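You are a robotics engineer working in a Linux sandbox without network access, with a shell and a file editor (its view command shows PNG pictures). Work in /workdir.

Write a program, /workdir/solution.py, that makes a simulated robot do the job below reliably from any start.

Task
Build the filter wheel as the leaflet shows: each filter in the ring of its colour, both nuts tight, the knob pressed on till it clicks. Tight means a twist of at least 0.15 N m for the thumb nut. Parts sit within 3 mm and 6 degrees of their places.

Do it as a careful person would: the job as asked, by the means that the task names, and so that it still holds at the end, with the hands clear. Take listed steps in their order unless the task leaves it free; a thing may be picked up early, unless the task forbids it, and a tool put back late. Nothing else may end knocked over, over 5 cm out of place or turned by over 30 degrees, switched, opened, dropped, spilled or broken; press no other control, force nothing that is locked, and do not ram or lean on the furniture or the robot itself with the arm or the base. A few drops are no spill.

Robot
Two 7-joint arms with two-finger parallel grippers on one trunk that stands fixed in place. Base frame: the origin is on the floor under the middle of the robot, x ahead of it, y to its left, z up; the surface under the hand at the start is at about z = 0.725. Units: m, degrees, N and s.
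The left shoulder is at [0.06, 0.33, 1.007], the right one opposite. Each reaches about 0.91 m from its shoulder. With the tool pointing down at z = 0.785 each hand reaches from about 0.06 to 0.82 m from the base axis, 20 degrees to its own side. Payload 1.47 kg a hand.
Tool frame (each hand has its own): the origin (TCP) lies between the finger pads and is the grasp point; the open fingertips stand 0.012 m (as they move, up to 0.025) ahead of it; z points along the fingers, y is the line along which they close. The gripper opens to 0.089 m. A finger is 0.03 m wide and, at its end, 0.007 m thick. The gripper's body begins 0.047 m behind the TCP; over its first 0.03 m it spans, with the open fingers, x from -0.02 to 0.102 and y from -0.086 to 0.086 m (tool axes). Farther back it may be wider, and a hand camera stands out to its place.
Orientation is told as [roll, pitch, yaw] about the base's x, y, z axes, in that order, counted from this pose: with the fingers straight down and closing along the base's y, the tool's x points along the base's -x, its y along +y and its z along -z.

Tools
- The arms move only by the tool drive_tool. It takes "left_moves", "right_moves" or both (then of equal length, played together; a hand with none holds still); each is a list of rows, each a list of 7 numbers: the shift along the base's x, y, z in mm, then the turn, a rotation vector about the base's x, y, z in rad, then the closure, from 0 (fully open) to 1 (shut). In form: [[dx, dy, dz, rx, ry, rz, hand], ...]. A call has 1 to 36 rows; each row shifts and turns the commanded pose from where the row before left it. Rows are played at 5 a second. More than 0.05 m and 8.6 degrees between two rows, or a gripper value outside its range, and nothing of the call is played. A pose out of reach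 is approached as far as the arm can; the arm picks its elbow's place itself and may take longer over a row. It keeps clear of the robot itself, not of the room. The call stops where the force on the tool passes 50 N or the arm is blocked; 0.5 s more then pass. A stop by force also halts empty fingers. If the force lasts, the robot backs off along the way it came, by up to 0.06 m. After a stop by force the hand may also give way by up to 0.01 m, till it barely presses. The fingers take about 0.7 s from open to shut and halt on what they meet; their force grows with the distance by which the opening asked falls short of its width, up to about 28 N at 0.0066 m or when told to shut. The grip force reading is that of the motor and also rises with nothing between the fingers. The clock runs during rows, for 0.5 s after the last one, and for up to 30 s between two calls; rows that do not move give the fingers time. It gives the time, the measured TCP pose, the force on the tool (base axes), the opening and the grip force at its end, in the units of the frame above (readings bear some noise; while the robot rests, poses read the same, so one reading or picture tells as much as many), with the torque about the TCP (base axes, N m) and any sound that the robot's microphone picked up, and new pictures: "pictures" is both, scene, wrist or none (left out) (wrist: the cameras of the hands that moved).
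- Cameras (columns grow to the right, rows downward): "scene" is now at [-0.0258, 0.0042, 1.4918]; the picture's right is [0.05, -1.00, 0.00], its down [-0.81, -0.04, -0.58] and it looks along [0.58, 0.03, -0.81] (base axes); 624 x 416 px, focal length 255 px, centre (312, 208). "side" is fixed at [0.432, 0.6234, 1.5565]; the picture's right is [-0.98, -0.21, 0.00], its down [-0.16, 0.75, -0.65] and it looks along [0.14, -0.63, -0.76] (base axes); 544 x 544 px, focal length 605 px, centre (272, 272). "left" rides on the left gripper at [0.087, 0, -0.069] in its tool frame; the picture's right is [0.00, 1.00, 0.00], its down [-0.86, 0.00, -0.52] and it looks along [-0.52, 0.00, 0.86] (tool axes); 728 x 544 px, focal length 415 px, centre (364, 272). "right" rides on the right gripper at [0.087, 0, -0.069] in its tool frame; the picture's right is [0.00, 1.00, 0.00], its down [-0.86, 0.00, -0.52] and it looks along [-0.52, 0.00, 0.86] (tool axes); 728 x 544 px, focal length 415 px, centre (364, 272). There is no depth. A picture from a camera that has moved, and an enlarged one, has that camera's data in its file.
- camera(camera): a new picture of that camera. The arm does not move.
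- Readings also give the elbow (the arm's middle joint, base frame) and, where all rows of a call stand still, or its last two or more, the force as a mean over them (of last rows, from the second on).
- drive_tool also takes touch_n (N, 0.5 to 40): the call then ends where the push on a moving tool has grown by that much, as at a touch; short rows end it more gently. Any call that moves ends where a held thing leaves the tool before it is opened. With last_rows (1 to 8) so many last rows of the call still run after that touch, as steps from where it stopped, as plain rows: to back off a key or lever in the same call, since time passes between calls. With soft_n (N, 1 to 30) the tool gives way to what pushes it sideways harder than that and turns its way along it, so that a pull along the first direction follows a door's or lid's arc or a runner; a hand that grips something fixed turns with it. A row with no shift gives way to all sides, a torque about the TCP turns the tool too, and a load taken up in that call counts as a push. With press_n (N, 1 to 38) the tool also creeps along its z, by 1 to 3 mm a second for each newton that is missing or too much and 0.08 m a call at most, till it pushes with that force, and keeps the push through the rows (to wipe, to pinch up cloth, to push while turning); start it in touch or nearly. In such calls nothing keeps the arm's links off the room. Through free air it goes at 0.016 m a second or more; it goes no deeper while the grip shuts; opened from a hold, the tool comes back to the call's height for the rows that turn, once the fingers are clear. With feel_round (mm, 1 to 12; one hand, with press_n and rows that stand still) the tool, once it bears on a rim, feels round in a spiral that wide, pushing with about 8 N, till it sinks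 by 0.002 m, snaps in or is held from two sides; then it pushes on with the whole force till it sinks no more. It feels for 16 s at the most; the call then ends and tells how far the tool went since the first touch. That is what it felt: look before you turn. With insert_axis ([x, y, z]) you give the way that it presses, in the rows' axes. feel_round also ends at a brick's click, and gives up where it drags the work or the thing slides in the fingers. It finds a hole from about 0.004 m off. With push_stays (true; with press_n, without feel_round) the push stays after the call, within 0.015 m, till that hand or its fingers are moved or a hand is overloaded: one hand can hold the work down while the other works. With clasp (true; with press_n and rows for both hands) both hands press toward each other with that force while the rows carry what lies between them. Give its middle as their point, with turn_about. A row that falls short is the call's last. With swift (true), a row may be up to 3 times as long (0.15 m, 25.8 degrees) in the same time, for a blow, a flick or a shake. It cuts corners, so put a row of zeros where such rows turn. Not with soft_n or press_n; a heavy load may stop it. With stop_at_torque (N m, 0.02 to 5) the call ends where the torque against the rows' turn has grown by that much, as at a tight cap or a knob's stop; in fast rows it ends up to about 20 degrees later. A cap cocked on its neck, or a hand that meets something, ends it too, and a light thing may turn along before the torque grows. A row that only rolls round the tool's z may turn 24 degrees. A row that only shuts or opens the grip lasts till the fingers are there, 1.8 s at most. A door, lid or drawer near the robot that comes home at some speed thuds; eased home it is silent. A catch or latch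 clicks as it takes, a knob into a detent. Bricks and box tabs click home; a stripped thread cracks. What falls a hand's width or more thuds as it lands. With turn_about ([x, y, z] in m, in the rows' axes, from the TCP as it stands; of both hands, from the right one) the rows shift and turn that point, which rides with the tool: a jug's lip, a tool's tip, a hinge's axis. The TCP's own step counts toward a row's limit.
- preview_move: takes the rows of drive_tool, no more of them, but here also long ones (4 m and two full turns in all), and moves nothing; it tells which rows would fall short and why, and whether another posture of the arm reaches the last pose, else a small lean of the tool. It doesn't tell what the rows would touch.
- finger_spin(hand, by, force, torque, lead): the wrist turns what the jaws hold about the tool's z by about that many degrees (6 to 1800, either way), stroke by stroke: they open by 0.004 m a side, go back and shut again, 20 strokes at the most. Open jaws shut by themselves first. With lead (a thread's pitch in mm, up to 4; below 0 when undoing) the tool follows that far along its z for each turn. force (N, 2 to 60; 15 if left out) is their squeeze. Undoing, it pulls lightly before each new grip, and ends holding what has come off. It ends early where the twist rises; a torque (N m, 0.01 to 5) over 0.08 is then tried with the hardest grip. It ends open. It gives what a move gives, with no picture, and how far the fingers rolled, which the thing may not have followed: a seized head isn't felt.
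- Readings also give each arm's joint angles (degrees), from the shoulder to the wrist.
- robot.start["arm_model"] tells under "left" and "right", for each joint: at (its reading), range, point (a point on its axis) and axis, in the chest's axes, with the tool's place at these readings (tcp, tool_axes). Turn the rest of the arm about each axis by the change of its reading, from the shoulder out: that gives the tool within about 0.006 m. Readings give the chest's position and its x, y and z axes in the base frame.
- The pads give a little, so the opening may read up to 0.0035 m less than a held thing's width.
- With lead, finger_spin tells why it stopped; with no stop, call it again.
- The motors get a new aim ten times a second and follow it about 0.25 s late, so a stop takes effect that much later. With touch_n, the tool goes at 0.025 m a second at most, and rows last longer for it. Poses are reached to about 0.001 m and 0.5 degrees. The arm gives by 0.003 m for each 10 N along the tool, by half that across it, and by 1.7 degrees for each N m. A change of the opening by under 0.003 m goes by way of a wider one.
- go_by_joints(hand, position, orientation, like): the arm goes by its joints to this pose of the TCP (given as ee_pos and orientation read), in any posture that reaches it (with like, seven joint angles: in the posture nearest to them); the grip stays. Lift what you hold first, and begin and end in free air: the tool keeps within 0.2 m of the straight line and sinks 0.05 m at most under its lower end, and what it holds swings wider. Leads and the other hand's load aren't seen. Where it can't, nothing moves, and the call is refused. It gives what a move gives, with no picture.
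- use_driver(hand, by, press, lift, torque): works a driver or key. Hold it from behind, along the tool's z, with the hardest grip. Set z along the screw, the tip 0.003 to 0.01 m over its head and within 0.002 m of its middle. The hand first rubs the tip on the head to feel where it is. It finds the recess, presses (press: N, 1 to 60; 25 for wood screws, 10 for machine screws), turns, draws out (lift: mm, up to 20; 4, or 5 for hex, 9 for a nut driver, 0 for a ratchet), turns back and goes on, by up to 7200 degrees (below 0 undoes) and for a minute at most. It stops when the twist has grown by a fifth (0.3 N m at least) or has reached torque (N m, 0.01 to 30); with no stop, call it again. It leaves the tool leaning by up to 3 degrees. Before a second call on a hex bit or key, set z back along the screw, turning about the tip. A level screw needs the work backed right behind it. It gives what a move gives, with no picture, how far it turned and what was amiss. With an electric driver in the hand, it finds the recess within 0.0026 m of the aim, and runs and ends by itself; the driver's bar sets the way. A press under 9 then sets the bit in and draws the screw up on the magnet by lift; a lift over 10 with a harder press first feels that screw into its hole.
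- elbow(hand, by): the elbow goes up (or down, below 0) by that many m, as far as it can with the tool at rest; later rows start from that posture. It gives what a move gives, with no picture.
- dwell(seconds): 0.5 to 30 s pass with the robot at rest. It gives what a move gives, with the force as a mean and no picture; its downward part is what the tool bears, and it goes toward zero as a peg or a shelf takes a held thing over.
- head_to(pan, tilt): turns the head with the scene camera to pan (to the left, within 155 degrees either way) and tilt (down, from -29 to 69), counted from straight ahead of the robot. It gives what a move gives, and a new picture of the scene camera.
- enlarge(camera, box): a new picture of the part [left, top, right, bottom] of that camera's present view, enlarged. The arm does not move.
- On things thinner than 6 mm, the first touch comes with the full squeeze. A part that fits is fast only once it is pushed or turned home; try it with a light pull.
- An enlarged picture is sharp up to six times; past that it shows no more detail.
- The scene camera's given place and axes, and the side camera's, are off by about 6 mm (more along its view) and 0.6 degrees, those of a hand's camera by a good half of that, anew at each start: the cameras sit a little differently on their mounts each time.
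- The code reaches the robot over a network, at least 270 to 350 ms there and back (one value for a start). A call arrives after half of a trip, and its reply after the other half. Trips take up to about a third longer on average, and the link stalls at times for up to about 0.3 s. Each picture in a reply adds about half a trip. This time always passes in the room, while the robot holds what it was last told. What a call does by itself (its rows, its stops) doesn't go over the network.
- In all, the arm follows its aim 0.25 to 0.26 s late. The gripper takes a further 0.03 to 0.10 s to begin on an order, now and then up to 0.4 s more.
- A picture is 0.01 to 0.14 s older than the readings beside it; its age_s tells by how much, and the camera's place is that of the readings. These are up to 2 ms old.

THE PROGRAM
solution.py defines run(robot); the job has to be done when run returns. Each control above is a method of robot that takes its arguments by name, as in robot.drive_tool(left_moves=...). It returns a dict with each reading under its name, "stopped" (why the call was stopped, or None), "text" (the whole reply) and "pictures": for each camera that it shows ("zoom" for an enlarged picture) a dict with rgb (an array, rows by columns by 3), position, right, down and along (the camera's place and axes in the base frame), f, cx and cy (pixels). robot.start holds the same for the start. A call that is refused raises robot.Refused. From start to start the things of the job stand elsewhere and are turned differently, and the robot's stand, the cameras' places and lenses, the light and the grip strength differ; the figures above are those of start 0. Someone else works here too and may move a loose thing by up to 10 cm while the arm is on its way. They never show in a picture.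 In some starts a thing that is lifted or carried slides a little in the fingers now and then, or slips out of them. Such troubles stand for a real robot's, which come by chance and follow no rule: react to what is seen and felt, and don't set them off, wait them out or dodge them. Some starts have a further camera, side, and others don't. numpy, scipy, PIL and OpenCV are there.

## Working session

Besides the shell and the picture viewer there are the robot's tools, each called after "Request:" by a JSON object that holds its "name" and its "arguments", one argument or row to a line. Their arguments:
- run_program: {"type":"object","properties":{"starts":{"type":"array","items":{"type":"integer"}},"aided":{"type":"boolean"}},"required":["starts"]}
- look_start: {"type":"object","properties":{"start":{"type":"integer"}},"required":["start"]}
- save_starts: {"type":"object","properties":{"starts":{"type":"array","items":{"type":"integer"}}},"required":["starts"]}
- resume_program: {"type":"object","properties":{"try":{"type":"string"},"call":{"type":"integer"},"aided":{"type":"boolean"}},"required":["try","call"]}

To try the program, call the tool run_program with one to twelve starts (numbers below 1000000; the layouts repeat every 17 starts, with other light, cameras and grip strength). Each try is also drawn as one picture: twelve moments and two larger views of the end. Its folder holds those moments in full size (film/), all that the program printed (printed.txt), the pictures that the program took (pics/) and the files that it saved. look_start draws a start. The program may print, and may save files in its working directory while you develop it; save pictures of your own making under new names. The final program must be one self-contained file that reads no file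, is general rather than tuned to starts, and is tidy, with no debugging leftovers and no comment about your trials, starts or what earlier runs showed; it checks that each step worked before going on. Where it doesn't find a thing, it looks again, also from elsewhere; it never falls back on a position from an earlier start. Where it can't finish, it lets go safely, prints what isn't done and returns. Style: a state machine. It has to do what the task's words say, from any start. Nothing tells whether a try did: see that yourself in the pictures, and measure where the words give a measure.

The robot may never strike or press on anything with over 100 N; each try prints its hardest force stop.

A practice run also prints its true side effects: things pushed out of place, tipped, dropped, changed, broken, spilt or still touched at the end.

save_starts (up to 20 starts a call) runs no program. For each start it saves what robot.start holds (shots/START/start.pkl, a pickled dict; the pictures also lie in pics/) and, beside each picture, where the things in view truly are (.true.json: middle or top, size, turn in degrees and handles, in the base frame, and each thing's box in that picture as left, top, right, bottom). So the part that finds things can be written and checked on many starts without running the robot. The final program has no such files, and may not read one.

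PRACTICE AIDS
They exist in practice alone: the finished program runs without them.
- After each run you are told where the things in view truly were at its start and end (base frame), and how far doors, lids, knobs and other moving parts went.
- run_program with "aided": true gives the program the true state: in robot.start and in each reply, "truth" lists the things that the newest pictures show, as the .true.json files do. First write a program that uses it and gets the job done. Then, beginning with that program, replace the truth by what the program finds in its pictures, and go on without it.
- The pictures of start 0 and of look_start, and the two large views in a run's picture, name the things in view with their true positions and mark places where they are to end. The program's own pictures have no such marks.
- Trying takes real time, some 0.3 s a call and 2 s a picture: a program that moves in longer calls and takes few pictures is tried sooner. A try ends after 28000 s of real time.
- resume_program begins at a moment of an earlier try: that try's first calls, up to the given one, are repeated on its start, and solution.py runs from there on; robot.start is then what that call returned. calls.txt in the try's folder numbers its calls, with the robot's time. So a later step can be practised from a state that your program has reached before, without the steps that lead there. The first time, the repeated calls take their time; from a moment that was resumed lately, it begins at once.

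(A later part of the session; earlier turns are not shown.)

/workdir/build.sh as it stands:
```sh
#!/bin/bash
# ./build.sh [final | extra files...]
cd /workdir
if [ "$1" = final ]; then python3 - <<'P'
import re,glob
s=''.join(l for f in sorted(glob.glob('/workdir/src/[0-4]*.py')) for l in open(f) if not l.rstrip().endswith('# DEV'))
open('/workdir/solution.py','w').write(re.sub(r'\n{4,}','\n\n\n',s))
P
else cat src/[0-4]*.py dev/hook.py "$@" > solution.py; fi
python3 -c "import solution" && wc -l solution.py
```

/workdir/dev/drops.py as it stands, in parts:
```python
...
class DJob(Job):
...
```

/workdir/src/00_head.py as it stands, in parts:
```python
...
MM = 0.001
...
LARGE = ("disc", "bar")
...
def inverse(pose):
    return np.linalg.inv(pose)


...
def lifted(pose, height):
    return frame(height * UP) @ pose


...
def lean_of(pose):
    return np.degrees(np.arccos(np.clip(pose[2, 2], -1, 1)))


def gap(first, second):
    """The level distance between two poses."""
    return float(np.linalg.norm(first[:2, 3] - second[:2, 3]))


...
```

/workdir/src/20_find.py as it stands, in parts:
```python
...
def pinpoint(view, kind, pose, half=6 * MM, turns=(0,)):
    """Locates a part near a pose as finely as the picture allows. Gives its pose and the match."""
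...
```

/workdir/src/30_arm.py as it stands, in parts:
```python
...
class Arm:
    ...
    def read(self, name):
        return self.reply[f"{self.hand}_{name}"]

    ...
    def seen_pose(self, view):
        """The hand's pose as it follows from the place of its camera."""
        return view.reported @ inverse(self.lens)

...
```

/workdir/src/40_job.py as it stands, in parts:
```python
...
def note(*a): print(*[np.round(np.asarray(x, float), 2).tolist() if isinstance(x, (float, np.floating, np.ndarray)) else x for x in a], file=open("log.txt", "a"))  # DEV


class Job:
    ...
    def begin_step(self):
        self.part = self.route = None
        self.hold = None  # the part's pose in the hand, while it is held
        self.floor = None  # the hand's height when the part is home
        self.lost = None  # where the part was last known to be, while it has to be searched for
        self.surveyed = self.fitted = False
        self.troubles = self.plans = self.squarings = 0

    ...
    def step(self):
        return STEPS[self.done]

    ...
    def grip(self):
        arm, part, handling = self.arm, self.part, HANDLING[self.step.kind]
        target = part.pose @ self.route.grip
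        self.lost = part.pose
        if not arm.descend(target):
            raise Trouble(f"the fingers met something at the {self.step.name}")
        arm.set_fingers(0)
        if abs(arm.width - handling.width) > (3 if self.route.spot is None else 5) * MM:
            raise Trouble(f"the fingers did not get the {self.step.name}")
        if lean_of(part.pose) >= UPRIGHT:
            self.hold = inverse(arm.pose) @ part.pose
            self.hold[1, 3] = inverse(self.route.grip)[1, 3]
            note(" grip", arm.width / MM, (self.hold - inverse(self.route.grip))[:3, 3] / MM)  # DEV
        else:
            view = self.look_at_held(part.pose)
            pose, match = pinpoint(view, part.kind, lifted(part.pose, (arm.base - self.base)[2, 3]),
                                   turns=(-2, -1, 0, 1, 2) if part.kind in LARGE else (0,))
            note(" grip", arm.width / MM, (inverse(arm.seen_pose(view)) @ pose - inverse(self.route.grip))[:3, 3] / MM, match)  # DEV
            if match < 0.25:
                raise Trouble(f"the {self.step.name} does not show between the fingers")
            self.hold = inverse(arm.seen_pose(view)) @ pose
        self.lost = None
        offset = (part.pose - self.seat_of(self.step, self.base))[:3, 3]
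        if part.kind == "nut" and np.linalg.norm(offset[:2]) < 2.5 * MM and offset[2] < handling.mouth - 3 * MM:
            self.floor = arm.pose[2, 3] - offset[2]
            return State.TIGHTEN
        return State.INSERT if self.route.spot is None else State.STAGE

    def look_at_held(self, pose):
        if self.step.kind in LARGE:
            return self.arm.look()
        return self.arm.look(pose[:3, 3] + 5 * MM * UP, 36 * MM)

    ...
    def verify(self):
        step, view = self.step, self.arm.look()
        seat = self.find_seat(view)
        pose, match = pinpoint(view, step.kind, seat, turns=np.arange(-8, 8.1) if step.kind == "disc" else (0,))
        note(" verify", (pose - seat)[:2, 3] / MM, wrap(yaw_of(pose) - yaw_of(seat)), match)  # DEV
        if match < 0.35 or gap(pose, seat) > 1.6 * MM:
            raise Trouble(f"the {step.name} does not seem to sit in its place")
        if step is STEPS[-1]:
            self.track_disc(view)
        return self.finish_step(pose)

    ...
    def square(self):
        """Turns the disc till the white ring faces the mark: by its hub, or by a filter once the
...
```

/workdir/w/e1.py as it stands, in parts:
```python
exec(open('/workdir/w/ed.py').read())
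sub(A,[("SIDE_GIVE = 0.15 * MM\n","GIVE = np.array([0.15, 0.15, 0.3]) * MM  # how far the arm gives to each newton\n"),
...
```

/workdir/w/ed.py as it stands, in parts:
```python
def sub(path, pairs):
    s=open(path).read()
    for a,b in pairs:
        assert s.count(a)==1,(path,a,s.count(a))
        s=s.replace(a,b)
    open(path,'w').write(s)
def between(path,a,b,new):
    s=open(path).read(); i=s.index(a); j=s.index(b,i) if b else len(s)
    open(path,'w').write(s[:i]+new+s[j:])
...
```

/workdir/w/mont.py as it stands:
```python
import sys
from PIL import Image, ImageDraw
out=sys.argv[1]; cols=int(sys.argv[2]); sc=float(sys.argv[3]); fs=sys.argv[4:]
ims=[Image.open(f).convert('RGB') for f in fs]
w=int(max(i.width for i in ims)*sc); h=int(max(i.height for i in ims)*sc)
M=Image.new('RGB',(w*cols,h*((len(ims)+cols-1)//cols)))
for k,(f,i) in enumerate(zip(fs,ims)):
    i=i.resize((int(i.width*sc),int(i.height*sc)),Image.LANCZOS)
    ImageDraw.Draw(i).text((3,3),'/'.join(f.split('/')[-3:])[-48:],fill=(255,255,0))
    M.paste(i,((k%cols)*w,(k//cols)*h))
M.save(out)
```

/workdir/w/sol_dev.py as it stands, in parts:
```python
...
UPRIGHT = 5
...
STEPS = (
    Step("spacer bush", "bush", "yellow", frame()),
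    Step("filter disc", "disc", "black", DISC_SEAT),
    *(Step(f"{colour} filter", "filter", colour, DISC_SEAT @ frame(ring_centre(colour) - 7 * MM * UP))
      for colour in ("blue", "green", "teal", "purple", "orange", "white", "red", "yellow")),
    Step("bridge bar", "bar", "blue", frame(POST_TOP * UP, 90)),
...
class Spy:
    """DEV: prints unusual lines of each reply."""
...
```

View /workdir/w/m.png

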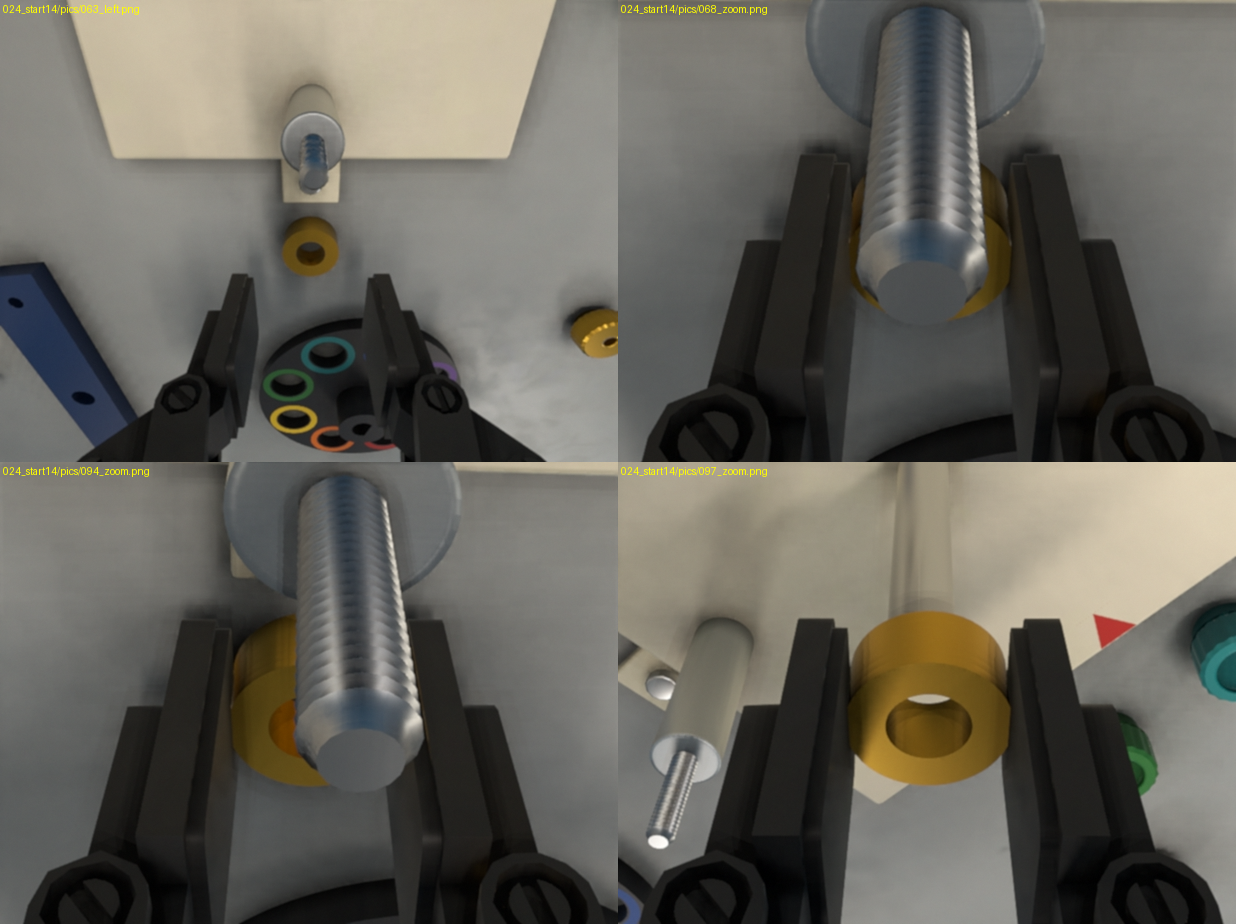

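```bash
cd /workdir; sed -n 55,66p runs/024_start15/log.txt; python3 - <<'E'
import glob,os
for r in ('024_start15','022_start9'):
    fs=sorted(glob.glob(f'runs/{r}/pics/*.png')); print([os.path.basename(f)[:-4] for f in fs][28:75])
E
sed -n 18,30p runs/022_start9/log.txt
```

```text
 verify [-0.46, -0.1] -0.0 0.59
== orange filter right 0.38 tilt 0.0  232.0
 seen [-0.47, -0.22] 0.7
 grip 23.5 [0.39, -1.37, -1.65] 0.64
 insert 0 slid [-0.02, -0.07, -0.0] 0.43
  disc [-0.18, 0.39] 2.58 0.21 0.72
   off [1.6, 0.25, 12.98] short 0.08 [-0.3, 0.4, 0.2]
  disc [-0.05, 0.14] 2.08 0.36 0.71
 verify [-0.12, -1.03] 0.0 0.34
TROUBLE verify: the orange filter does not seem to sit in its place
RECOVER at [0.58, 0.06, 0.82] 28.4 [-0.4, 0.8, 0.2] 252.5
  head disc 1.5 2.08 0.98
['056_zoom', '057_zoom', '063_left', '068_zoom', '070_zoom', '075_left', '078_left', '082_left', '085_left', '089_left', '096_right', '101_zoom', '103_zoom', '107_right', '110_right', '115_zoom', '117_zoom', '122_zoom', '126_right', '129_right', '133_zoom', '137_zoom', '141_right', '143_right', '148_zoom', '150_zoom', '154_right', '157_right', '161_zoom', '163_zoom', '168_right', '171_scene', '172_zoom', '173_zoom', '174_zoom', '175_zoom', '176_zoom', '177_zoom', '182_left', '184_left', '186_left', '192_right', '196_zoom', '199_zoom', '203_right', '205_right', '209_zoom']
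['056_zoom', '057_zoom', '063_left', '068_zoom', '071_zoom', '076_left', '079_left', '082_scene', '083_zoom', '084_zoom', '085_zoom', '086_zoom', '087_zoom', '088_zoom', '093_left', '096_left', '098_left', '104_left', '107_left', '111_left', '114_left', '118_zoom', '120_zoom', '125_left', '128_scene', '129_zoom', '130_zoom', '131_zoom', '132_zoom', '133_zoom', '134_zoom', '139_left', '141_left', '144_left', '156_left', '158_left', '160_left', '166_zoom', '168_zoom', '172_left', '175_left', '179_zoom', '181_zoom', '185_zoom', '190_zoom', '194_zoom', '198_left']
  unfold left [-32.5, -45.1, -6.1, 140.0, -4.6, 84.9, 69.1]
  inspect 1 left [0.47, 0.41]
  lump [429.0, 374.0, 735.08] 5250 [425.07, 369.33, 724.55] axis [-0.0, 0.0, 1.0] 0.73
  found [425.07, 369.33, 724.55] lean 0.0 0.73
== filter disc left 0.07 tilt 0.0  156.9
 grip 27.8 [-0.33, 0.49, 0.64] 0.62
 insert 0 slid [0.0, -0.0, 0.0] 0.62
   off [0.86, 0.89, 61.37] short -0.03 [-1.0, -0.5, 0.5]
 verify [0.48, -0.29] -0.07 0.7
== blue filter left 0.38 tilt 0.0  197.3
 seen [-0.17, 0.62] 0.75
 grip 23.7 [-0.16, 0.48, -0.03] 0.67
 insert 0 slid [-0.39, 0.55, 0.0] 0.45
```

```bash
cd /workdir; P=runs/024_start15/pics; Q=runs/022_start9/pics; python3 w/mont.py w/m.png 2 0.8 $P/163_zoom.png $P/168_right.png $Q/120_zoom.png $Q/125_left.png
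```

```text
(no output)
```

View /workdir/w/m.png

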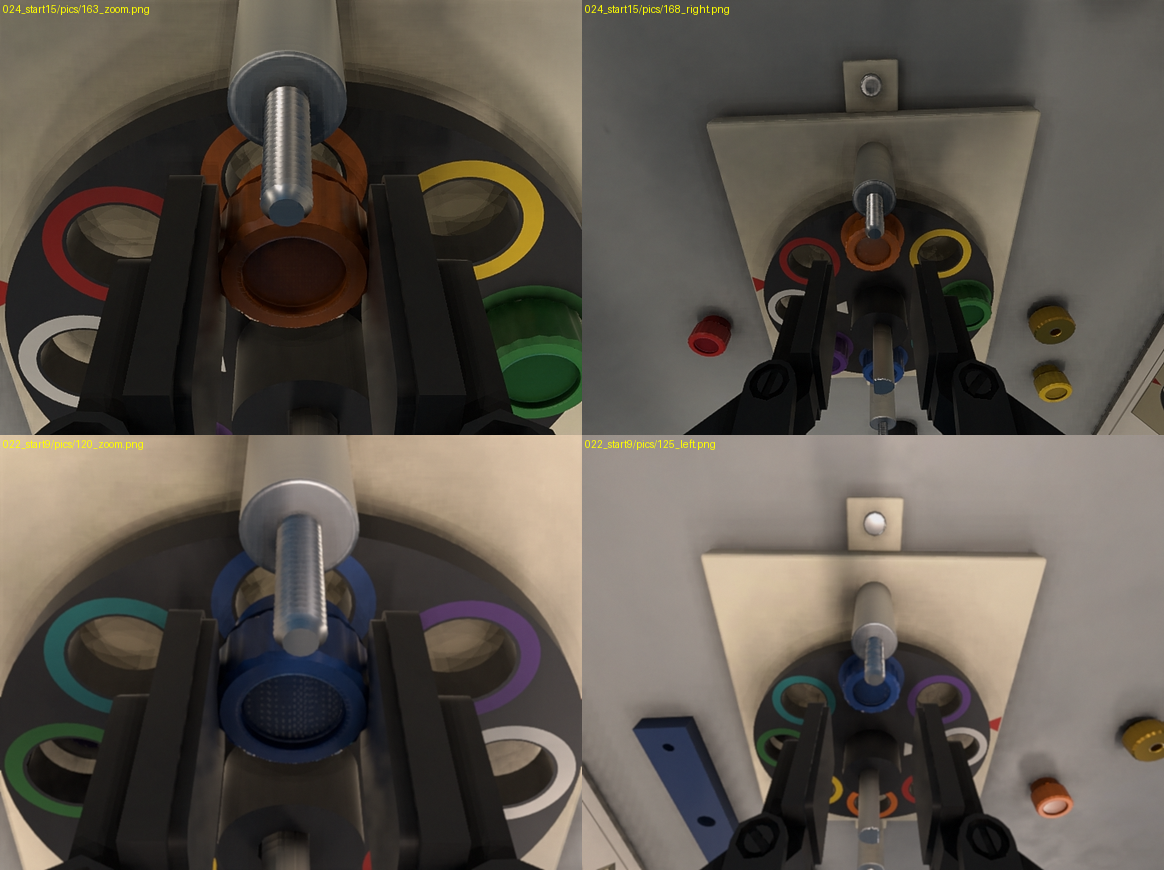

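```bash
cd /workdir; for f in runs/024_*/log.txt; do tail -3 $f | cut -c1-120 | tr '\n' '|'; echo; done; grep -h -A8 SQUARE runs/024_start18/log.txt runs/024_start14/log.txt | cut -c1-120; cat w/ed.py; cat dev/drops.py; cat src/25_stray.py
```

```text
 press 30 0.44 [1.2, -2.9, 1.4] snap| verify [0.34, -0.36] 0.0 0.54|  disc [0.34, -0.39] -0.65 0.37 0.27|
 press 30 0.02 [-0.4, -0.6, 1.3] snap| verify [-0.17, -0.48] -0.0 0.55|  disc [-0.36, -0.44] 0.01 0.38 0.42|
 press 30 0.67 [1.0, -0.6, 0.4] snap| verify [-0.67, -0.07] 0.0 0.61|  disc [-0.44, 0.23] -0.13 0.39 0.41|
 press 30 0.22 [-1.5, -0.5, 2.7] snap| verify [0.17, -0.79] -0.0 0.54|  disc [0.13, -0.55] 0.13 0.39 0.42|
 verify [0.1, -0.01] 0.0 0.62|  disc [-0.03, -0.26] -1.07 0.36 0.26|  MISS [3.2, -1.5, 2.2] [0.25, -0.5, 1.05] [-0.1, -0.2, -161.7] [-14.3, -46.9, -17.9, 138.9, -13.0, 86.9, -44.3] 308.49 |
 press 30 -0.32 [1.3, 0.8, 0.5] snap| verify [0.14, -0.14] -0.0 0.58|  disc [-0.01, 0.15] -0.15 0.41 0.42|
 press 30 0.16 [0.2, -0.4, -0.8] snap| verify [-0.36, 0.07] -0.0 0.56|  disc [0.08, 0.22] -0.26 0.41 0.36|
 press 30 0.92 [-0.7, -0.3, 3.1] snap| verify [-0.48, 0.21] -0.0 0.64|  disc [-0.44, -0.29] 0.18 0.41 0.39|
SQUARE disc right -5.93 1.16
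  disc [-0.14, 0.65] -0.07 0.39 0.62
  disc [-0.23, 0.36] -0.08 0.54 0.71
== bridge bar left 0.35 tilt 0.0  465.4
  unfold left [11.0, -56.9, -31.6, 138.2, -25.9, 94.0, 32.0]
 seen [1.02, -0.12] 0.76
 grip 31.9 [0.47, 0.15, 0.99] 0.59
 insert 0 slid [0.13, 0.04, 0.0] 0.58
   off [1.9, 0.88, 31.01] short 0.11 [-0.7, 0.6, 0.5]
--
SQUARE disc left -2.24 1.16
  disc [-0.05, -0.28] 0.03 0.41 0.46
  disc [-0.05, 0.07] 0.17 0.52 0.55
== bridge bar left 0.78 tilt 0.0  585.0
 seen [-0.04, 0.61] 0.77
 grip 31.8 [0.1, -0.22, -0.32] 0.73
 insert 0 slid [-0.08, 0.01, 0.0] 0.68
   off [-0.83, 0.67, 31.79] short -0.11 [-0.3, 0.4, 1.9]
 verify [0.51, -0.39] -0.15 0.53
def sub(path, pairs):
    s=open(path).read()
    for a,b in pairs:
        assert s.count(a)==1,(path,a,s.count(a))
        s=s.replace(a,b)
    open(path,'w').write(s)
def between(path,a,b,new):
    s=open(path).read(); i=s.index(a); j=s.index(b,i) if b else len(s)
    open(path,'w').write(s[:i]+new+s[j:])
H,W,F,S,A,P,J=['/workdir/src/'+n for n in '00_head.py 10_view.py 20_find.py 25_stray.py 30_arm.py 35_plan.py 40_job.py'.split()]


import pickle


class DJob(Job):
    P = 0.55
    KINDS = ("bush", "disc", "filter", "bar", "nut", "knob")
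    dumps = 0
    dropped = -1

    def __init__(self, robot):
        Job.__init__(self, robot)
        self.rng = np.random.default_rng(int(abs(robot.start["left_ee_pos"][0] * 1e4)) + SEED)

    def carry_to(self, target):
        arm = self.arm
        if self.route.spot is None and self.dropped != self.done and self.step.kind in self.KINDS:
            self.dropped = self.done
            if self.rng.random() < self.P:
                load = np.vstack([gripper_points(HANDLING[self.step.kind].width), carry(self.hold, hull_of(self.step.kind))])
                blocks = self.obstacles()
                path = arm.path_through(target)
                p = path[int(self.rng.uniform(0.1, 1) * len(path))]
                tilt = 0 if self.step.kind in LARGE else self.rng.choice([0, -30, 45, 55])
                p = arm.within_reach(p @ frame(pitch=tilt), 15 * MM)
                sh = lambda pose: carrying_height(pose, load, blocks, self.surroundings)
                p = at_height(p, sh(p) + self.rng.choice([0, 0.02, 0.05]))
                arm.travel(p, sh)
                note("DROP", self.step.name, "at", p[:3, 3], "tilt", tilt)
                arm.set_fingers(HANDLING[self.step.kind].width + 8 * MM)
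                raise Trouble("dropped on purpose")
        Job.carry_to(self, target)

    def dump(self, charts, place, blocks):
        self.dumps += 1
        truth = [t for t in self.robot.last.get("truth", []) if np.hypot(*(np.array(t.get("middle", [9, 9])[:2]) - place)) < 0.2 and (self.step.colour in t["name"] or self.step.kind in t["name"] and self.step.kind != "filter")] if 0 else self.robot.last.get("truth")
        pickle.dump(dict(views=[(c.view.rgb, c.view.focal, c.view.centre, c.view.pose, c.view.clear > 0.5) for c in charts], place=place, bench=self.bench,
                         blocks=[(b.pose, b.radius, b.top, b.half) for b in blocks], kind=self.step.kind, colour=self.step.colour, truth=truth), open(f"insp{self.dumps:02d}.pkl", "wb"))
        note("  inspect", self.dumps, self.arm.hand, np.array(place))


SEED = 0


def run(robot):
    DJob(Spy(robot)).run()
# ------------------------------------------------------------------------ finding fallen parts
# A fallen part may lie any way up and on top of anything, so it is seen from several sides.

VOXEL = 3 * MM
UPRIGHT = 5


def colour_lumps(charts, kind, colour, place, blocks):
    """The middles of the lumps that have this colour from all sides and rest on something, the
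    densest first, and the cloud of points that have it."""
    bench, half = charts[0].bench, 0.1 + radius_of(kind)
    ticks = np.arange(-half, half, VOXEL)
    heights = bench + np.arange(VOXEL / 2, 0.11, VOXEL)
    points = np.stack(np.meshgrid(place[0] + ticks, place[1] + ticks, heights, indexing="ij"), axis=-1)
    shown = votes = 0
    for chart in charts:
        cells = chart.cast(points)
        shown, votes = shown + chart.valid[cells], votes + chart.patches(colour)[cells]
    solid = np.where(votes >= shown, 1.0, 0.2) * (votes >= 2)
    for block in blocks:
        solid[solid > 0] *= block.distance(points[solid > 0]) > 1 * MM
    spread = np.array([radius_of(kind), radius_of(kind), 12 * MM]) / 2 / VOXEL
    density = ndimage.gaussian_filter(solid, spread, mode="constant")
    peaks = (density == ndimage.maximum_filter(density, 5)) & (density > 0.08)
    middles = points[peaks][np.argsort(-density[peaks])]
    over = np.min([middles[:, 2] - bench, *(block.distance(middles) for block in blocks)], axis=0)
    return middles[over < radius_of(kind) + 12 * MM], points[solid == 1]


def likely_turns(kind, cloud):
    """The orientations in which a part may lie, as poses about its middle."""
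    if kind == "bar":
        axis = np.linalg.svd(cloud - cloud.mean(0), full_matrices=False)[2][0]
        return [frame((0, 0, 0), heading(axis) + yaw, pitch - np.degrees(np.arcsin(axis[2])), roll)
                for yaw in (-3, -1.5, 0, 1.5, 3) for pitch in range(-9, 10, 3) for roll in range(-36, 37, 12)]
    count, steepest = {"disc": (2500, 36), "bush": (400, 97)}.get(kind, (400, 180))
    leans = np.degrees(np.arccos(1 - 2 * np.arange(count) / (count - 1)))
    return [frame((0, 0, 0), 137.508 * k, lean) for k, lean in enumerate(leans[leans <= steepest])]


def stray_outline(kind, pose, view, count):
    if kind == "bar":
        return BAR_OUTLINE
    return round_outline(SHAPES[kind], carry(inverse(pose), view.eye), count * (2 if kind == "disc" else 1))


def fit_stray(views, kind, middle, cloud):
    """The pose of a part that lies near this middle, and its match."""
    def match(pose, pictures, shifts, count):
        return np.mean([view.match(stray_outline(kind, pose, view, count), pose, shifts) for view in pictures], axis=0)

    def polish(start):
        pose = start
        for reach in (2 * step, 1.4 * step, 1.2 * MM, 0.7 * MM):
            sights = [(view, stray_outline(kind, pose, view, 40), lambda v, base=pose: base @ nudge(v))
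                      for view in views]
            pose = pose @ nudge(refine(sights, np.zeros(6), (reach,), np.array([3 * MM] * 3 + [0.2] * 3))[0])
        strayed = np.linalg.norm((pose - start)[:3, 3]) > radius_of(kind)
        return pose, 0.0 if strayed else match(pose, views, np.zeros((1, 3)), 40)[0]

    step, aside, apart = (2.3 * MM, 8, 2) if kind in LARGE else (1.3 * MM, 5, 15)
    coarse = [view.coarser(middle, step) for view in views]
    shifts = np.mgrid[-aside:aside + 1, -aside:aside + 1, -7:8].reshape(3, -1).T * step
    tries = []
    for turn in likely_turns(kind, cloud):
        pose = frame(middle) @ turn @ frame(-core_of(kind))
        scores = match(pose, coarse, shifts, 20)
        tries.append((scores.max(), frame(shifts[scores.argmax()]) @ pose))
    distinct = []
    for _, pose in sorted(tries, key=lambda tried: -tried[0]):
        if len(distinct) < 6 and all(lean_of(inverse(other) @ pose) > apart for other in distinct):
            distinct.append(pose)
    return max(map(polish, distinct), key=lambda fit: fit[1])


def hollowness(views, pose):
    """How much darker the middle of the knob's top face looks than its rim. The bore shows so."""
    top = height_of("knob") * UP
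    rim, middle = (carry(pose, circle(top, radius)[:, :3]) for radius in (11 * MM, 3 * MM))
    shades = [np.log(view.sample(view.image, view.project(rim)).mean() + 1)
              - np.log(view.sample(view.image, view.project(middle)).mean() + 1)
              for view in views if (view.eye - rim[0]) @ pose[:3, 2] > 0.2 * np.linalg.norm(view.eye - rim[0])]
    return np.mean(shades) if shades else 0.35


def find_stray(charts, kind, colour, place, blocks):
    """A part that lies near a place and is none of these blocks, if the pictures show one."""
    middles, cloud = colour_lumps(charts, kind, colour, place, blocks)
    views = [chart.view for chart in charts]
    known = [block for block in blocks if block.radius > 9 * MM]
    for middle in sorted(middles[:6], key=lambda point: np.linalg.norm(point[:2] - place)):
        near = cloud[np.linalg.norm(cloud - middle, axis=1) < 1.3 * radius_of(kind)]
        if len(near) < 10:
            continue
        pose, match = fit_stray(views, kind, middle, near)
        note("  lump", middle / MM, len(near), pose[:3, 3] / MM, "axis", pose[:3, 2], match)  # DEV
        if match > 0.5 and all(block.distance(carry(pose, core_of(kind))) > -3 * MM for block in known):
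            if kind == "knob":
                note("  hollow", hollowness(views, pose), hollowness(views, upended(kind, pose)))  # DEV
                pose = min(pose, upended(kind, pose), key=lambda tried: hollowness(views, tried))
            if lean_of(pose) < UPRIGHT:
                pose = levelled(pose)
                if kind == "disc":
                    readings = [read_disc(chart, pose) for chart in charts]
                    pose = frame(pose[:3, 3], yaw_of(max(readings, key=lambda reading: reading.match).pose))
            return Sighting(kind, colour, pose, match, close_up=True)
    return None
```

```bash
cd /workdir; cp -r src src_v3; python3 - <<'E'
exec(open('/workdir/w/ed.py').read())
between(J,'        if lean_of(part.pose) >= UPRIGHT:\n            self.hold = inverse(arm.pose)','        self.lost = None\n        offset = (part.pose','''        self.hold = inverse(arm.pose) @ part.pose
        self.hold[1, 3] = inverse(self.route.grip)[1, 3]
        if lean_of(part.pose) < UPRIGHT:
            view = self.look_at_held(part.pose)
            pose, match = pinpoint(view, part.kind, lifted(part.pose, (arm.base - self.base)[2, 3]),
                                   turns=(-2, -1, 0, 1, 2) if part.kind in LARGE else (0,))
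            note(" grip", arm.width / MM, (inverse(arm.seen_pose(view)) @ pose - inverse(self.route.grip))[:3, 3] / MM, match)  # DEV
            if match > 0.35:
                self.hold = inverse(arm.seen_pose(view)) @ pose
''')
sub(J,[("if match < 0.35 or gap(pose, seat) > 1.6 * MM:","if match < 0.3 or gap(pose, seat) > 1.6 * MM:")])
E
cat > dev/skew.py <<'E'


class SJob(DJob):
    P = 0.3
    skewed = False

    def plan(self):
        if self.done < len(STEPS) and self.step.kind == "bar" and not self.skewed:
            self.skewed = True
            true = self.disc_yaw
            keep, self.track_disc = self.track_disc, lambda view: None
            self.disc_yaw = float(self.rng.choice([-9, 7]))
            note("SKEW", self.disc_yaw, true)
            self.square()
            self.track_disc = keep
            self.disc_yaw = 0.0
        return DJob.plan(self)


SEED = 1


def run(robot):
    SJob(Spy(robot)).run()
E
./build.sh dev/drops.py dev/skew.py
```

```text
1881 solution.py
```

Request:
{"name": "run_program", "arguments": {
  "starts": [3,7,13,14,15,16],
  "aided": true
}}

```text
start 3: the simulator could not run this start; take another

start 7: the program did not end by itself; ended at 486 s after 206 calls; force stops 0; side effects: none; picture: runs/025_start7/film.png
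truly, at the start (base frame, m): spacer bush middle [0.534, 0.218, 0.731], turned 89.0 degrees; filter disc middle [0.373, 0.216, 0.738], turned -88.0 degrees; purple filter middle [0.593, -0.067, 0.734], turned -82.0 degrees; blue filter middle [0.641, -0.071, 0.734], turned -38.0 degrees; teal filter middle [0.73, 0.048, 0.734], turned -175.0 degrees; green filter middle [0.439, 0.039, 0.734], turned 147.0 degrees; yellow filter middle [0.721, -0.093, 0.734], turned 1.0 degrees; orange filter middle [0.472, -0.087, 0.734], turned 88.0 degrees; red filter middle [0.698, 0.142, 0.734], turned 109.0 degrees; white filter middle [0.521, -0.197, 0.734], turned 97.0 degrees; bridge bar middle [0.723, 0.301, 0.73], turned -86.0 degrees; thumb nut middle [0.595, 0.231, 0.733], turned 60.0 degrees; thumb nut middle [0.712, -0.001, 0.733], turned -99.0 degrees; wheel knob middle [0.434, 0.097, 0.735], turned 48.0 degrees; clamp washer middle [0.505, -0.375, 0.729], turned -90.0 degrees; rotor thumb nut middle [0.58, -0.37, 0.733], turned 90.0 degrees
truly, at the end (base frame, m): spacer bush middle [0.585, 0.07, 0.743], turned 128.0 degrees; filter disc middle [0.585, 0.071, 0.762], turned -89.0 degrees; purple filter middle [0.593, -0.067, 0.734], turned -82.0 degrees; blue filter middle [0.586, 0.026, 0.759], turned 46.0 degrees; teal filter middle [0.73, 0.048, 0.734], turned -175.0 degrees; green filter middle [0.439, 0.039, 0.734], turned 147.0 degrees; yellow filter middle [0.721, -0.093, 0.734], turned 1.0 degrees; orange filter middle [0.472, -0.087, 0.734], turned 88.0 degrees; red filter middle [0.698, 0.142, 0.734], turned 109.0 degrees; white filter middle [0.521, -0.197, 0.734], turned 97.0 degrees; bridge bar middle [0.723, 0.301, 0.73], turned -86.0 degrees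; thumb nut middle [0.595, 0.231, 0.733], turned 60.0 degrees; thumb nut middle [0.712, -0.001, 0.733], turned -99.0 degrees; wheel knob middle [0.434, 0.096, 0.735], turned 48.0 degrees; clamp washer middle [0.505, -0.375, 0.729], turned -90.0 degrees; rotor middle [0.54, -0.49, 0.738], turned -70.0 degrees
insert: the left arm was stopped: stopped in row 8 (left hand): the held thing left the tool; the commanded pose is now the measured one
insert: dropped on purpose
insert: dropped on purpose

start 13: the program ran to its end; ended at 2098 s after 675 calls; force stops 0; side effects: none; picture: runs/025_start13/film.png
truly, at the start (base frame, m): spacer bush middle [0.825, 0.365, 0.731], turned -81.0 degrees; filter disc middle [0.504, 0.348, 0.738], turned 173.0 degrees; purple filter middle [0.736, 0.068, 0.734], turned -135.0 degrees; blue filter middle [0.569, -0.259, 0.734], turned 38.0 degrees; teal filter middle [0.77, -0.095, 0.734], turned 88.0 degrees; green filter middle [0.515, 0.115, 0.734], turned -133.0 degrees; yellow filter middle [0.638, -0.154, 0.734], turned -55.0 degrees; orange filter middle [0.755, -0.199, 0.734], turned 101.0 degrees; red filter middle [0.794, 0.064, 0.734], turned -171.0 degrees; white filter middle [0.424, -0.016, 0.734], turned -4.0 degrees; bridge bar middle [0.758, 0.322, 0.73], turned 86.0 degrees; thumb nut middle [0.652, 0.235, 0.733], turned 179.0 degrees; thumb nut middle [0.572, -0.085, 0.733], turned 34.0 degrees; wheel knob middle [0.507, 0.02, 0.735], turned -76.0 degrees; clamp washer middle [0.555, -0.375, 0.729], turned -90.0 degrees; rotor thumb nut middle [0.63, -0.37, 0.733], turned 90.0 degrees
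truly, at the end (base frame, m): spacer bush middle [0.635, 0.07, 0.743], turned -117.0 degrees; filter disc middle [0.635, 0.07, 0.762], turned -83.0 degrees; purple filter middle [0.607, 0.035, 0.759], turned 130.0 degrees; blue filter middle [0.64, 0.026, 0.759], turned 134.0 degrees; teal filter middle [0.67, 0.042, 0.759], turned 54.0 degrees; green filter middle [0.679, 0.075, 0.759], turned -121.0 degrees; yellow filter middle [0.663, 0.105, 0.759], turned -123.0 degrees; orange filter middle [0.63, 0.115, 0.759], turned 178.0 degrees; red filter middle [0.6, 0.098, 0.759], turned 129.0 degrees; white filter middle [0.59, 0.065, 0.759], turned -12.0 degrees; bridge bar middle [0.635, 0.07, 0.784], turned -90.0 degrees; thumb nut middle [0.635, 0.146, 0.797], turned 176.0 degrees; thumb nut middle [0.635, -0.006, 0.797], turned -175.0 degrees; wheel knob middle [0.635, 0.07, 0.799], turned -80.0 degrees
insert: dropped on purpose
approach: the teal filter is not where it was
insert: dropped on purpose
insert: dropped on purpose
insert: dropped on purpose
insert: dropped on purpose
insert: dropped on purpose
square: no hand can turn the disc
square: no hand can turn the disc
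square: no hand can turn the disc
The filter wheel is built.

start 14: the program ran to its end; ended at 1532 s after 433 calls; force stops 0; side effects: none; picture: runs/025_start14/film.png
truly, at the start (base frame, m): spacer bush middle [0.635, 0.208, 0.731], turned -151.0 degrees; filter disc middle [0.605, 0.319, 0.738], turned -108.0 degrees; purple filter middle [0.75, -0.091, 0.734], turned 71.0 degrees; blue filter middle [0.679, -0.227, 0.734], turned -45.0 degrees; teal filter middle [0.533, 0.051, 0.734], turned -141.0 degrees; green filter middle [0.525, 0.101, 0.734], turned 84.0 degrees; yellow filter middle [0.786, 0.028, 0.734], turned 41.0 degrees; orange filter middle [0.783, 0.116, 0.734], turned 122.0 degrees; red filter middle [0.667, -0.071, 0.734], turned 52.0 degrees; white filter middle [0.455, -0.198, 0.734], turned 47.0 degrees; bridge bar middle [0.77, 0.314, 0.73], turned 96.0 degrees; thumb nut middle [0.483, 0.259, 0.733], turned 16.0 degrees; thumb nut middle [0.463, 0.132, 0.733], turned -174.0 degrees; wheel knob middle [0.666, -0.126, 0.735], turned -68.0 degrees
truly, at the end (base frame, m): spacer bush middle [0.635, 0.07, 0.743], turned 29.0 degrees; filter disc middle [0.635, 0.07, 0.762], turned -95.0 degrees; purple filter middle [0.601, 0.041, 0.759], turned 2.0 degrees; blue filter middle [0.631, 0.026, 0.759], turned 29.0 degrees; teal filter middle [0.664, 0.035, 0.759], turned -61.0 degrees; green filter middle [0.679, 0.066, 0.759], turned 148.0 degrees; yellow filter middle [0.67, 0.099, 0.759], turned -13.0 degrees; orange filter middle [0.639, 0.115, 0.759], turned 2.0 degrees; red filter middle [0.606, 0.104, 0.759], turned 147.0 degrees; white filter middle [0.59, 0.073, 0.759], turned 42.0 degrees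; bridge bar middle [0.635, 0.07, 0.784], turned 90.0 degrees; thumb nut middle [0.635, -0.006, 0.797], turned -31.0 degrees; thumb nut middle [0.635, 0.146, 0.797], turned 156.0 degrees; wheel knob middle [0.635, 0.07, 0.799], turned -8.0 degrees
insert: dropped on purpose
insert: dropped on purpose
grip: the fingers met something at the teal filter
square: no hand can turn the disc
square: no hand can turn the disc
square: no hand can turn the disc
The filter wheel is built.

start 15: the simulator could not run this start; take another

start 16: the simulator could not run this start; take another
```

```bash
cd /workdir; df -h /workdir /tmp; free -m; du -sh runs; ls runs | grep 025; for s in 3 7 15 16; do echo "--- $s"; ls runs/025_start$s 2>/dev/null | head -20 | tr '\n' ' '; tail -5 runs/025_start$s/log.txt | cut -c1-200; tail -3 runs/025_start$s/printed.txt; tail -2 runs/025_start$s/calls.txt; done; ps aux --sort=-rss | head -5 | cut -c1-200
```

```text
Filesystem      Size  Used Avail Use% Mounted on
/dev/vda        252G  5.8G   76G   8% /
/dev/vda        252G  5.8G   76G   8% /
               total        used        free      shared  buff/cache   available
Mem:            3987         355        3443          13         413        3631
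Swap:              0           0           0
4.2G	runs
025_start13
025_start14
025_start15
025_start16
025_start3
025_start7
--- 3
insp01.pkl insp02.pkl insp03.pkl insp04.pkl insp05.pkl insp06.pkl insp07.pkl log.txt pics printed.txt solution.py   unfold right [-38.0, -44.7, -2.8, 140.0, -2.0, 84.8, -109.9]
  inspect 7 right [0.56, -0.0]
  lump [562.32, -2.21, 738.75] 334 [563.16, -1.73, 726.1] axis [0.0, 0.02, 1.0] 0.69
  found [563.16, -1.73, 726.1] lean 0.0 0.69
== white filter left 0.98 tilt 0.0  697.7
insert: dropped on purpose
insert: dropped on purpose
insert: the left arm was stopped: stopped in row 14 (left hand): the held thing left the tool; the commanded pose is now the measured one
--- 7
calls.txt film film.png insp01.pkl insp02.pkl insp03.pkl insp04.pkl insp05.pkl log.txt pics printed.txt solution.py    off [-0.63, -1.64, 13.61] short 0.21 [-1.6, -1.1, 3.3]
  disc [-0.22, 0.58] 0.94 0.43 0.75
 verify [-0.13, 0.93] 0.0 0.5
== green filter left 0.35 tilt 0.0  478.1
 seen [-1.34, -0.43] 0.76
insert: the left arm was stopped: stopped in row 8 (left hand): the held thing left the tool; the commanded pose is now the measured one
insert: dropped on purpose
insert: dropped on purpose
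205 485.0 s drive_tool
206 486.2 s drive_tool
--- 15
insp01.pkl insp02.pkl insp03.pkl log.txt pics printed.txt solution.py DROP right thumb nut at [0.67, 0.05, 0.85] tilt 55
TROUBLE insert: dropped on purpose
RECOVER at [0.67, 0.05, 0.85] 33.4 [-0.4, -0.2, 0.8] 729.8
  head disc 7.5 0.0 0.68
survey: missing [] least 0.64
insert: dropped on purpose
insert: dropped on purpose
insert: dropped on purpose
--- 16
insp01.pkl insp02.pkl insp03.pkl insp04.pkl insp05.pkl insp06.pkl insp07.pkl insp08.pkl insp09.pkl log.txt pics printed.txt solution.py   unfold right [-47.9, -44.7, 4.2, 139.9, 2.9, 85.0, -115.6]
  inspect 9 right [0.66, -0.0]
  lump [660.1, 7.28, 738.5] 336 [661.09, -0.55, 736.47] axis [-0.16, 0.99, 0.0] 0.64
  found [661.09, -0.55, 736.47] lean 89.96 0.64
== teal filter left 8.61 tilt 30.82 ('staged at', [0.548, -0.033, 0.732], 'lean', 16, 'hand', 44) 705.6
grip: the fingers met something at the teal filter
grip: the fingers met something at the teal filter
grip: the fingers met something at the teal filter
USER       PID %CPU %MEM    VSZ   RSS TTY      STAT START   TIME COMMAND
root         1  0.4  0.3  67812 13180 ?        S<Ll Dec21   3:16 /process_api --firecracker-init --addr 0.0.0.0:2024 --max-ws-buffer-size 32768 --block-local-connections --log-vsock-port 5002 --contro
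agent     5784  0.0  0.1   7112  4220 ?        R    04:57   0:00 ps aux --sort=-rss
agent     5786  0.0  0.0   7696  3396 ?        S    04:57   0:00 cut -c1-200tail: cannot open 'runs/025_start3/calls.txt' for reading: No such file or directory
tail: cannot open 'runs/025_start15/calls.txt' for reading: No such file or directory
tail: cannot open 'runs/025_start16/calls.txt' for reading: No such file or directory
```

```bash
cd /workdir; for s in 3 7 13 14 15 16; do echo "--- $s"; ls -l --time-style=full-iso -t runs/025_start$s runs/025_start$s/pics | awk '{print substr($7,1,8),$5,$9}' | grep -v json | grep : | sort | awk 'NR==1||NR==2{print} {a[NR]=$0} END{for(i=NR-4;i<=NR;i++)print a[i]}' | tr '\n' ';'; echo; done; dmesg 2>/dev/null | tail -20; uptime
```

```text
--- 3
00:00:00 251614 307_zoom.png;00:00:00 251733 226_zoom.png;02:54:58 192 printed.txt;02:55:38 4759549 insp06.pkl;02:57:18 12288 pics;02:58:38 4759559 insp07.pkl;04:34:24 6423 log.txt;
--- 7
00:00:00 1392125 film.png;00:00:00 255522 211_zoom.png;02:50:32 191 printed.txt;02:51:10 4759551 insp05.pkl;02:51:59 3903 log.txt;02:51:59 4096 pics;02:52:32 4096 film;
--- 13
00:00:00 1454862 film.png;00:00:00 14981 calls.txt;04:50:59 4759549 insp19.pkl;04:55:04 20480 pics;04:55:07 14125 log.txt;04:55:08 337 printed.txt;04:56:26 4096 film;
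--- 14
00:00:00 1358982 film.png;00:00:00 241467 470_zoom.png;02:53:13 4759550 insp08.pkl;04:43:01 12288 pics;04:43:04 234 printed.txt;04:43:04 9325 log.txt;04:44:06 4096 film;
--- 15
00:00:00 246679 349_zoom.png;00:00:00 249805 209_zoom.png;02:45:51 4759555 insp02.pkl;02:49:46 4759557 insp03.pkl;02:56:58 81 printed.txt;02:57:12 12288 pics;04:26:44 6003 log.txt;
--- 16
00:00:00 259143 010_zoom.png;00:00:00 262551 267_zoom.png;02:55:33 4759558 insp08.pkl;02:56:25 258 printed.txt;02:57:01 12288 pics;02:57:02 4759558 insp09.pkl;04:34:19 5948 log.txt;
 04:57:18 up 11:21,  0 users,  load average: 0.18, 0.22, 2.45
```

```bash
cd /workdir; grep -n -E "DROP|TROUBLE|found|staged at|SKEW|SQUARE|head disc|STOP" runs/025_start16/log.txt runs/025_start14/log.txt runs/025_start13/log.txt | cut -c6-170
```

```text
025_start16/log.txt:34:DROP green filter at [0.59, 0.09, 0.83] tilt -30
025_start16/log.txt:35:TROUBLE insert: dropped on purpose
025_start16/log.txt:37:  head disc 0.0 -0.75 0.97
025_start16/log.txt:45:  found [354.49, 291.35, 736.91] lean 91.51 0.66
025_start16/log.txt:46:== green filter left 5.37 tilt 16.56 ('staged at', [0.36, 0.273, 0.728], 'lean', 16, 'hand', 59) 242.2
025_start16/log.txt:51:  found [360.26, 275.42, 725.85] lean 0.0 0.76
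025_start16/log.txt:66:DROP teal filter at [0.63, -0.07, 0.8] tilt 45
025_start16/log.txt:67:TROUBLE insert: dropped on purpose
025_start16/log.txt:69:  head disc -1.5 -0.79 0.96
025_start16/log.txt:76:  found [660.98, -0.64, 736.8] lean 90.46 0.64
025_start16/log.txt:77:== teal filter left 8.54 tilt 35.97 ('staged at', [0.548, -0.033, 0.729], 'lean', 16, 'hand', 39) 417.2
025_start16/log.txt:79:TROUBLE grip: the fingers met something at the teal filter
025_start16/log.txt:81:  head disc -1.5 -0.79 0.96
025_start16/log.txt:86:  found [660.9, -0.74, 736.81] lean 91.0 0.62
025_start16/log.txt:87:== teal filter left 8.67 tilt 36.31 ('staged at', [0.548, -0.033, 0.729], 'lean', 16, 'hand', 39) 490.2
025_start16/log.txt:89:TROUBLE grip: the fingers met something at the teal filter
025_start16/log.txt:91:  head disc -1.5 -0.79 0.96
025_start16/log.txt:96:  found [660.69, -0.64, 736.99] lean 90.5 0.62
025_start16/log.txt:97:== teal filter left 8.52 tilt 31.29 ('staged at', [0.548, -0.033, 0.732], 'lean', 16, 'hand', 44) 559.9
025_start16/log.txt:99:TROUBLE grip: the fingers met something at the teal filter
025_start16/log.txt:101:  head disc 0.0 -0.79 0.96
025_start16/log.txt:106:  found [661.1, -0.72, 736.59] lean 90.23 0.61
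025_start16/log.txt:107:== teal filter left 8.53 tilt 35.69 ('staged at', [0.548, -0.033, 0.729], 'lean', 16, 'hand', 39) 632.9
025_start16/log.txt:109:TROUBLE grip: the fingers met something at the teal filter
025_start16/log.txt:111:  head disc -1.5 -0.79 0.96
025_start16/log.txt:116:  found [661.09, -0.55, 736.47] lean 89.96 0.64
025_start16/log.txt:117:== teal filter left 8.61 tilt 30.82 ('staged at', [0.548, -0.033, 0.732], 'lean', 16, 'hand', 44) 705.6
025_start14/log.txt:11:DROP spacer bush at [0.59, 0.09, 0.82] tilt -30
025_start14/log.txt:12:TROUBLE insert: dropped on purpose
025_start14/log.txt:20:  found [518.39, 119.28, 724.82] lean 0.0 0.8
025_start14/log.txt:53:DROP teal filter at [0.67, 0.04, 0.83] tilt 55
025_start14/log.txt:54:TROUBLE insert: dropped on purpose
025_start14/log.txt:56:  head disc 1.5 1.18 0.98
025_start14/log.txt:66:  found [690.47, -384.32, 736.09] lean 87.29 0.58
025_start14/log.txt:67:== teal filter right 10.3 tilt 15.9 ('staged at', [0.517, -0.149, 0.728], 'lean', 16, 'hand', 59) 374.2
025_start14/log.txt:70:TROUBLE grip: the fingers met something at the teal filter
025_start14/log.txt:73:  head disc 1.5 1.18 0.98
025_start14/log.txt:78:  found [692.71, -349.17, 737.26] lean 92.1 0.64
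025_start14/log.txt:79:== teal filter right 9.86 tilt 7.94 ('staged at', [0.51, -0.156, 0.738], 'lean', 90, 'hand', 10) 437.3
025_start14/log.txt:83:  found [508.16, -156.69, 734.69] lean 74.29 0.63
025_start14/log.txt:84:== teal filter right 4.21 tilt 14.3 ('staged at', [0.51, -0.15, 0.725], 'lean', 0, 'hand', 60) 482.6
025_start14/log.txt:90:  found [509.17, -149.25, 725.74] lean 0.0 0.77
025_start14/log.txt:108:== orange filter left 4.0 tilt 25.0 ('staged at', [0.5, 0.07, 0.725], 'lean', 0, 'hand', 25) 614.2
025_start14/log.txt:138:== yellow filter left 4.08 tilt 25.0 ('staged at', [0.5, 0.07, 0.725], 'lean', 0, 'hand', 25) 719.1
025_start14/log.txt:151:SKEW 7.0 2.39
025_start14/log.txt:152:SQUARE disc left 7.0 1.16
025_start14/log.txt:166:   [375 finger_spin] STOP the twist at the wrist rose to the torque asked for
025_start14/log.txt:176:   [391 finger_spin] STOP the twist at the wrist rose to the torque asked for
025_start14/log.txt:191:SQUARE filter left -4.73 1000.6
025_start14/log.txt:192:TROUBLE square: no hand can turn the disc
025_start14/log.txt:194:  head disc -4.5 -4.73 0.6
025_start14/log.txt:196:SQUARE filter left -4.73 1000.6
025_start14/log.txt:197:TROUBLE square: no hand can turn the disc
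025_start14/log.txt:198:  head disc -4.5 -4.73 0.6
025_start14/log.txt:200:SQUARE filter left -4.73 1000.6
025_start14/log.txt:201:TROUBLE square: no hand can turn the disc
025_start14/log.txt:202:  head disc -4.5 -4.73 0.6
025_start13/log.txt:15:  found [824.28, 366.23, 725.01] lean 0.0 0.84
025_start13/log.txt:16:== spacer bush left 4.83 tilt 25.0 ('staged at', [0.45, 0.07, 0.725], 'lean', 0, 'hand', 25) 160.5
025_start13/log.txt:29:DROP filter disc at [0.52, 0.31, 0.82] tilt 0
025_start13/log.txt:30:TROUBLE insert: dropped on purpose
025_start13/log.txt:36:  found [524.45, 304.72, 724.87] lean 0.0 0.76
025_start13/log.txt:69:== teal filter right 3.73 tilt 15.0 ('staged at', [0.5, 0.1, 0.725], 'lean', 0, 'hand', 15) 376.5
025_start13/log.txt:71:TROUBLE approach: the teal filter is not where it was
025_start13/log.txt:73:  head disc 0.0 -0.23 0.98
025_start13/log.txt:81:  found [689.48, -56.1, 725.3] lean 0.0 0.76
025_start13/log.txt:96:DROP purple filter at [0.65, 0.05, 0.84] tilt 45
025_start13/log.txt:97:TROUBLE insert: dropped on purpose
025_start13/log.txt:99:  head disc 1.5 0.77 0.98
025_start13/log.txt:107:  found [810.8, -29.84, 742.5] lean 173.75 0.64
025_start13/log.txt:108:== purple filter right 15.75 tilt 51.24 ('staged at', [0.54, -0.146, 0.743], 'lean', 98, 'hand', 37) 592.0
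025_start13/log.txt:112:  found [538.5, -142.04, 737.51] lean 92.87 0.63
025_start13/log.txt:113:== purple filter right 5.41 tilt 37.88 ('staged at', [0.531, -0.141, 0.728], 'lean', 8, 'hand', 47) 637.2
025_start13/log.txt:117:  found [528.91, -140.15, 725.5] lean 0.0 0.73
025_start13/log.txt:143:== red filter left 4.06 tilt 25.0 ('staged at', [0.5, 0.1, 0.725], 'lean', 0, 'hand', 25) 1055.3
025_start13/log.txt:151:DROP red filter at [0.51, 0.1, 0.81] tilt -30
025_start13/log.txt:152:TROUBLE insert: dropped on purpose
025_start13/log.txt:154:  head disc -1.5 -1.81 0.98
025_start13/log.txt:159:  found [446.25, 92.45, 742.83] lean 174.48 0.71
025_start13/log.txt:160:== red filter left 10.25 tilt 14.49 ('staged at', [0.449, 0.102, 0.738], 'lean', 98, 'hand', 62) 1127.0
025_start13/log.txt:165:  found [447.44, 109.74, 734.8] lean 74.07 0.63
025_start13/log.txt:166:== red filter left 5.08 tilt 14.25 ('staged at', [0.45, 0.15, 0.725], 'lean', 0, 'hand', 60) 1183.8
025_start13/log.txt:171:  found [450.3, 150.77, 725.55] lean 0.0 0.78
025_start13/log.txt:179:== yellow filter right 3.04 tilt 0.0 ('staged at', [0.5, 0.15, 0.725], 'lean', 0, 'hand', 0) 1279.7
025_start13/log.txt:188:DROP yellow filter at [0.53, 0.14, 0.83] tilt -30
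025_start13/log.txt:189:TROUBLE insert: dropped on purpose
025_start13/log.txt:191:  head disc -1.5 -1.57 0.97
025_start13/log.txt:198:  found [386.13, 104.12, 741.24] lean 176.21 0.72
025_start13/log.txt:199:== yellow filter left 11.2 tilt 16.21 ('staged at', [0.391, 0.112, 0.738], 'lean', 98, 'hand', 62) 1393.9
025_start13/log.txt:204:  found [392.36, 119.55, 733.95] lean 67.91 0.64
025_start13/log.txt:205:== yellow filter left 4.91 tilt 8.06 ('staged at', [0.41, 0.15, 0.725], 'lean', 0, 'hand', 60) 1440.5
025_start13/log.txt:210:  found [409.4, 150.64, 725.61] lean 0.0 0.76
025_start13/log.txt:218:SKEW -9.0 -2.85
025_start13/log.txt:219:SQUARE disc left -9.0 1.16
025_start13/log.txt:223:DROP bridge bar at [0.72, 0.25, 0.79] tilt 0
025_start13/log.txt:224:TROUBLE insert: dropped on purpose
025_start13/log.txt:226:  head disc 6.0 0.0 0.98
025_start13/log.txt:231:  found [727.0, 245.73, 724.71] lean 0.0 0.83
025_start13/log.txt:246:   [588 finger_spin] STOP the twist at the wrist rose to the torque asked for
025_start13/log.txt:253:DROP right thumb nut at [0.56, -0.05, 0.8] tilt -30
025_start13/log.txt:254:TROUBLE insert: dropped on purpose
025_start13/log.txt:256:  head disc 6.0 0.0 0.66
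025_start13/log.txt:261:  found [542.81, -98.89, 725.57] lean 0.0 0.72
025_start13/log.txt:268:   [632 finger_spin] STOP the twist at the wrist rose to the torque asked for
025_start13/log.txt:283:SQUARE filter left 6.45 1000.63
025_start13/log.txt:284:TROUBLE square: no hand can turn the disc
025_start13/log.txt:286:  head disc 6.0 6.45 0.61
025_start13/log.txt:288:SQUARE filter left 6.45 1000.63
025_start13/log.txt:289:TROUBLE square: no hand can turn the disc
025_start13/log.txt:290:  head disc 6.0 6.45 0.61
025_start13/log.txt:292:SQUARE filter left 6.45 1000.63
025_start13/log.txt:293:TROUBLE square: no hand can turn the disc
025_start13/log.txt:294:  head disc 6.0 6.45 0.61
```

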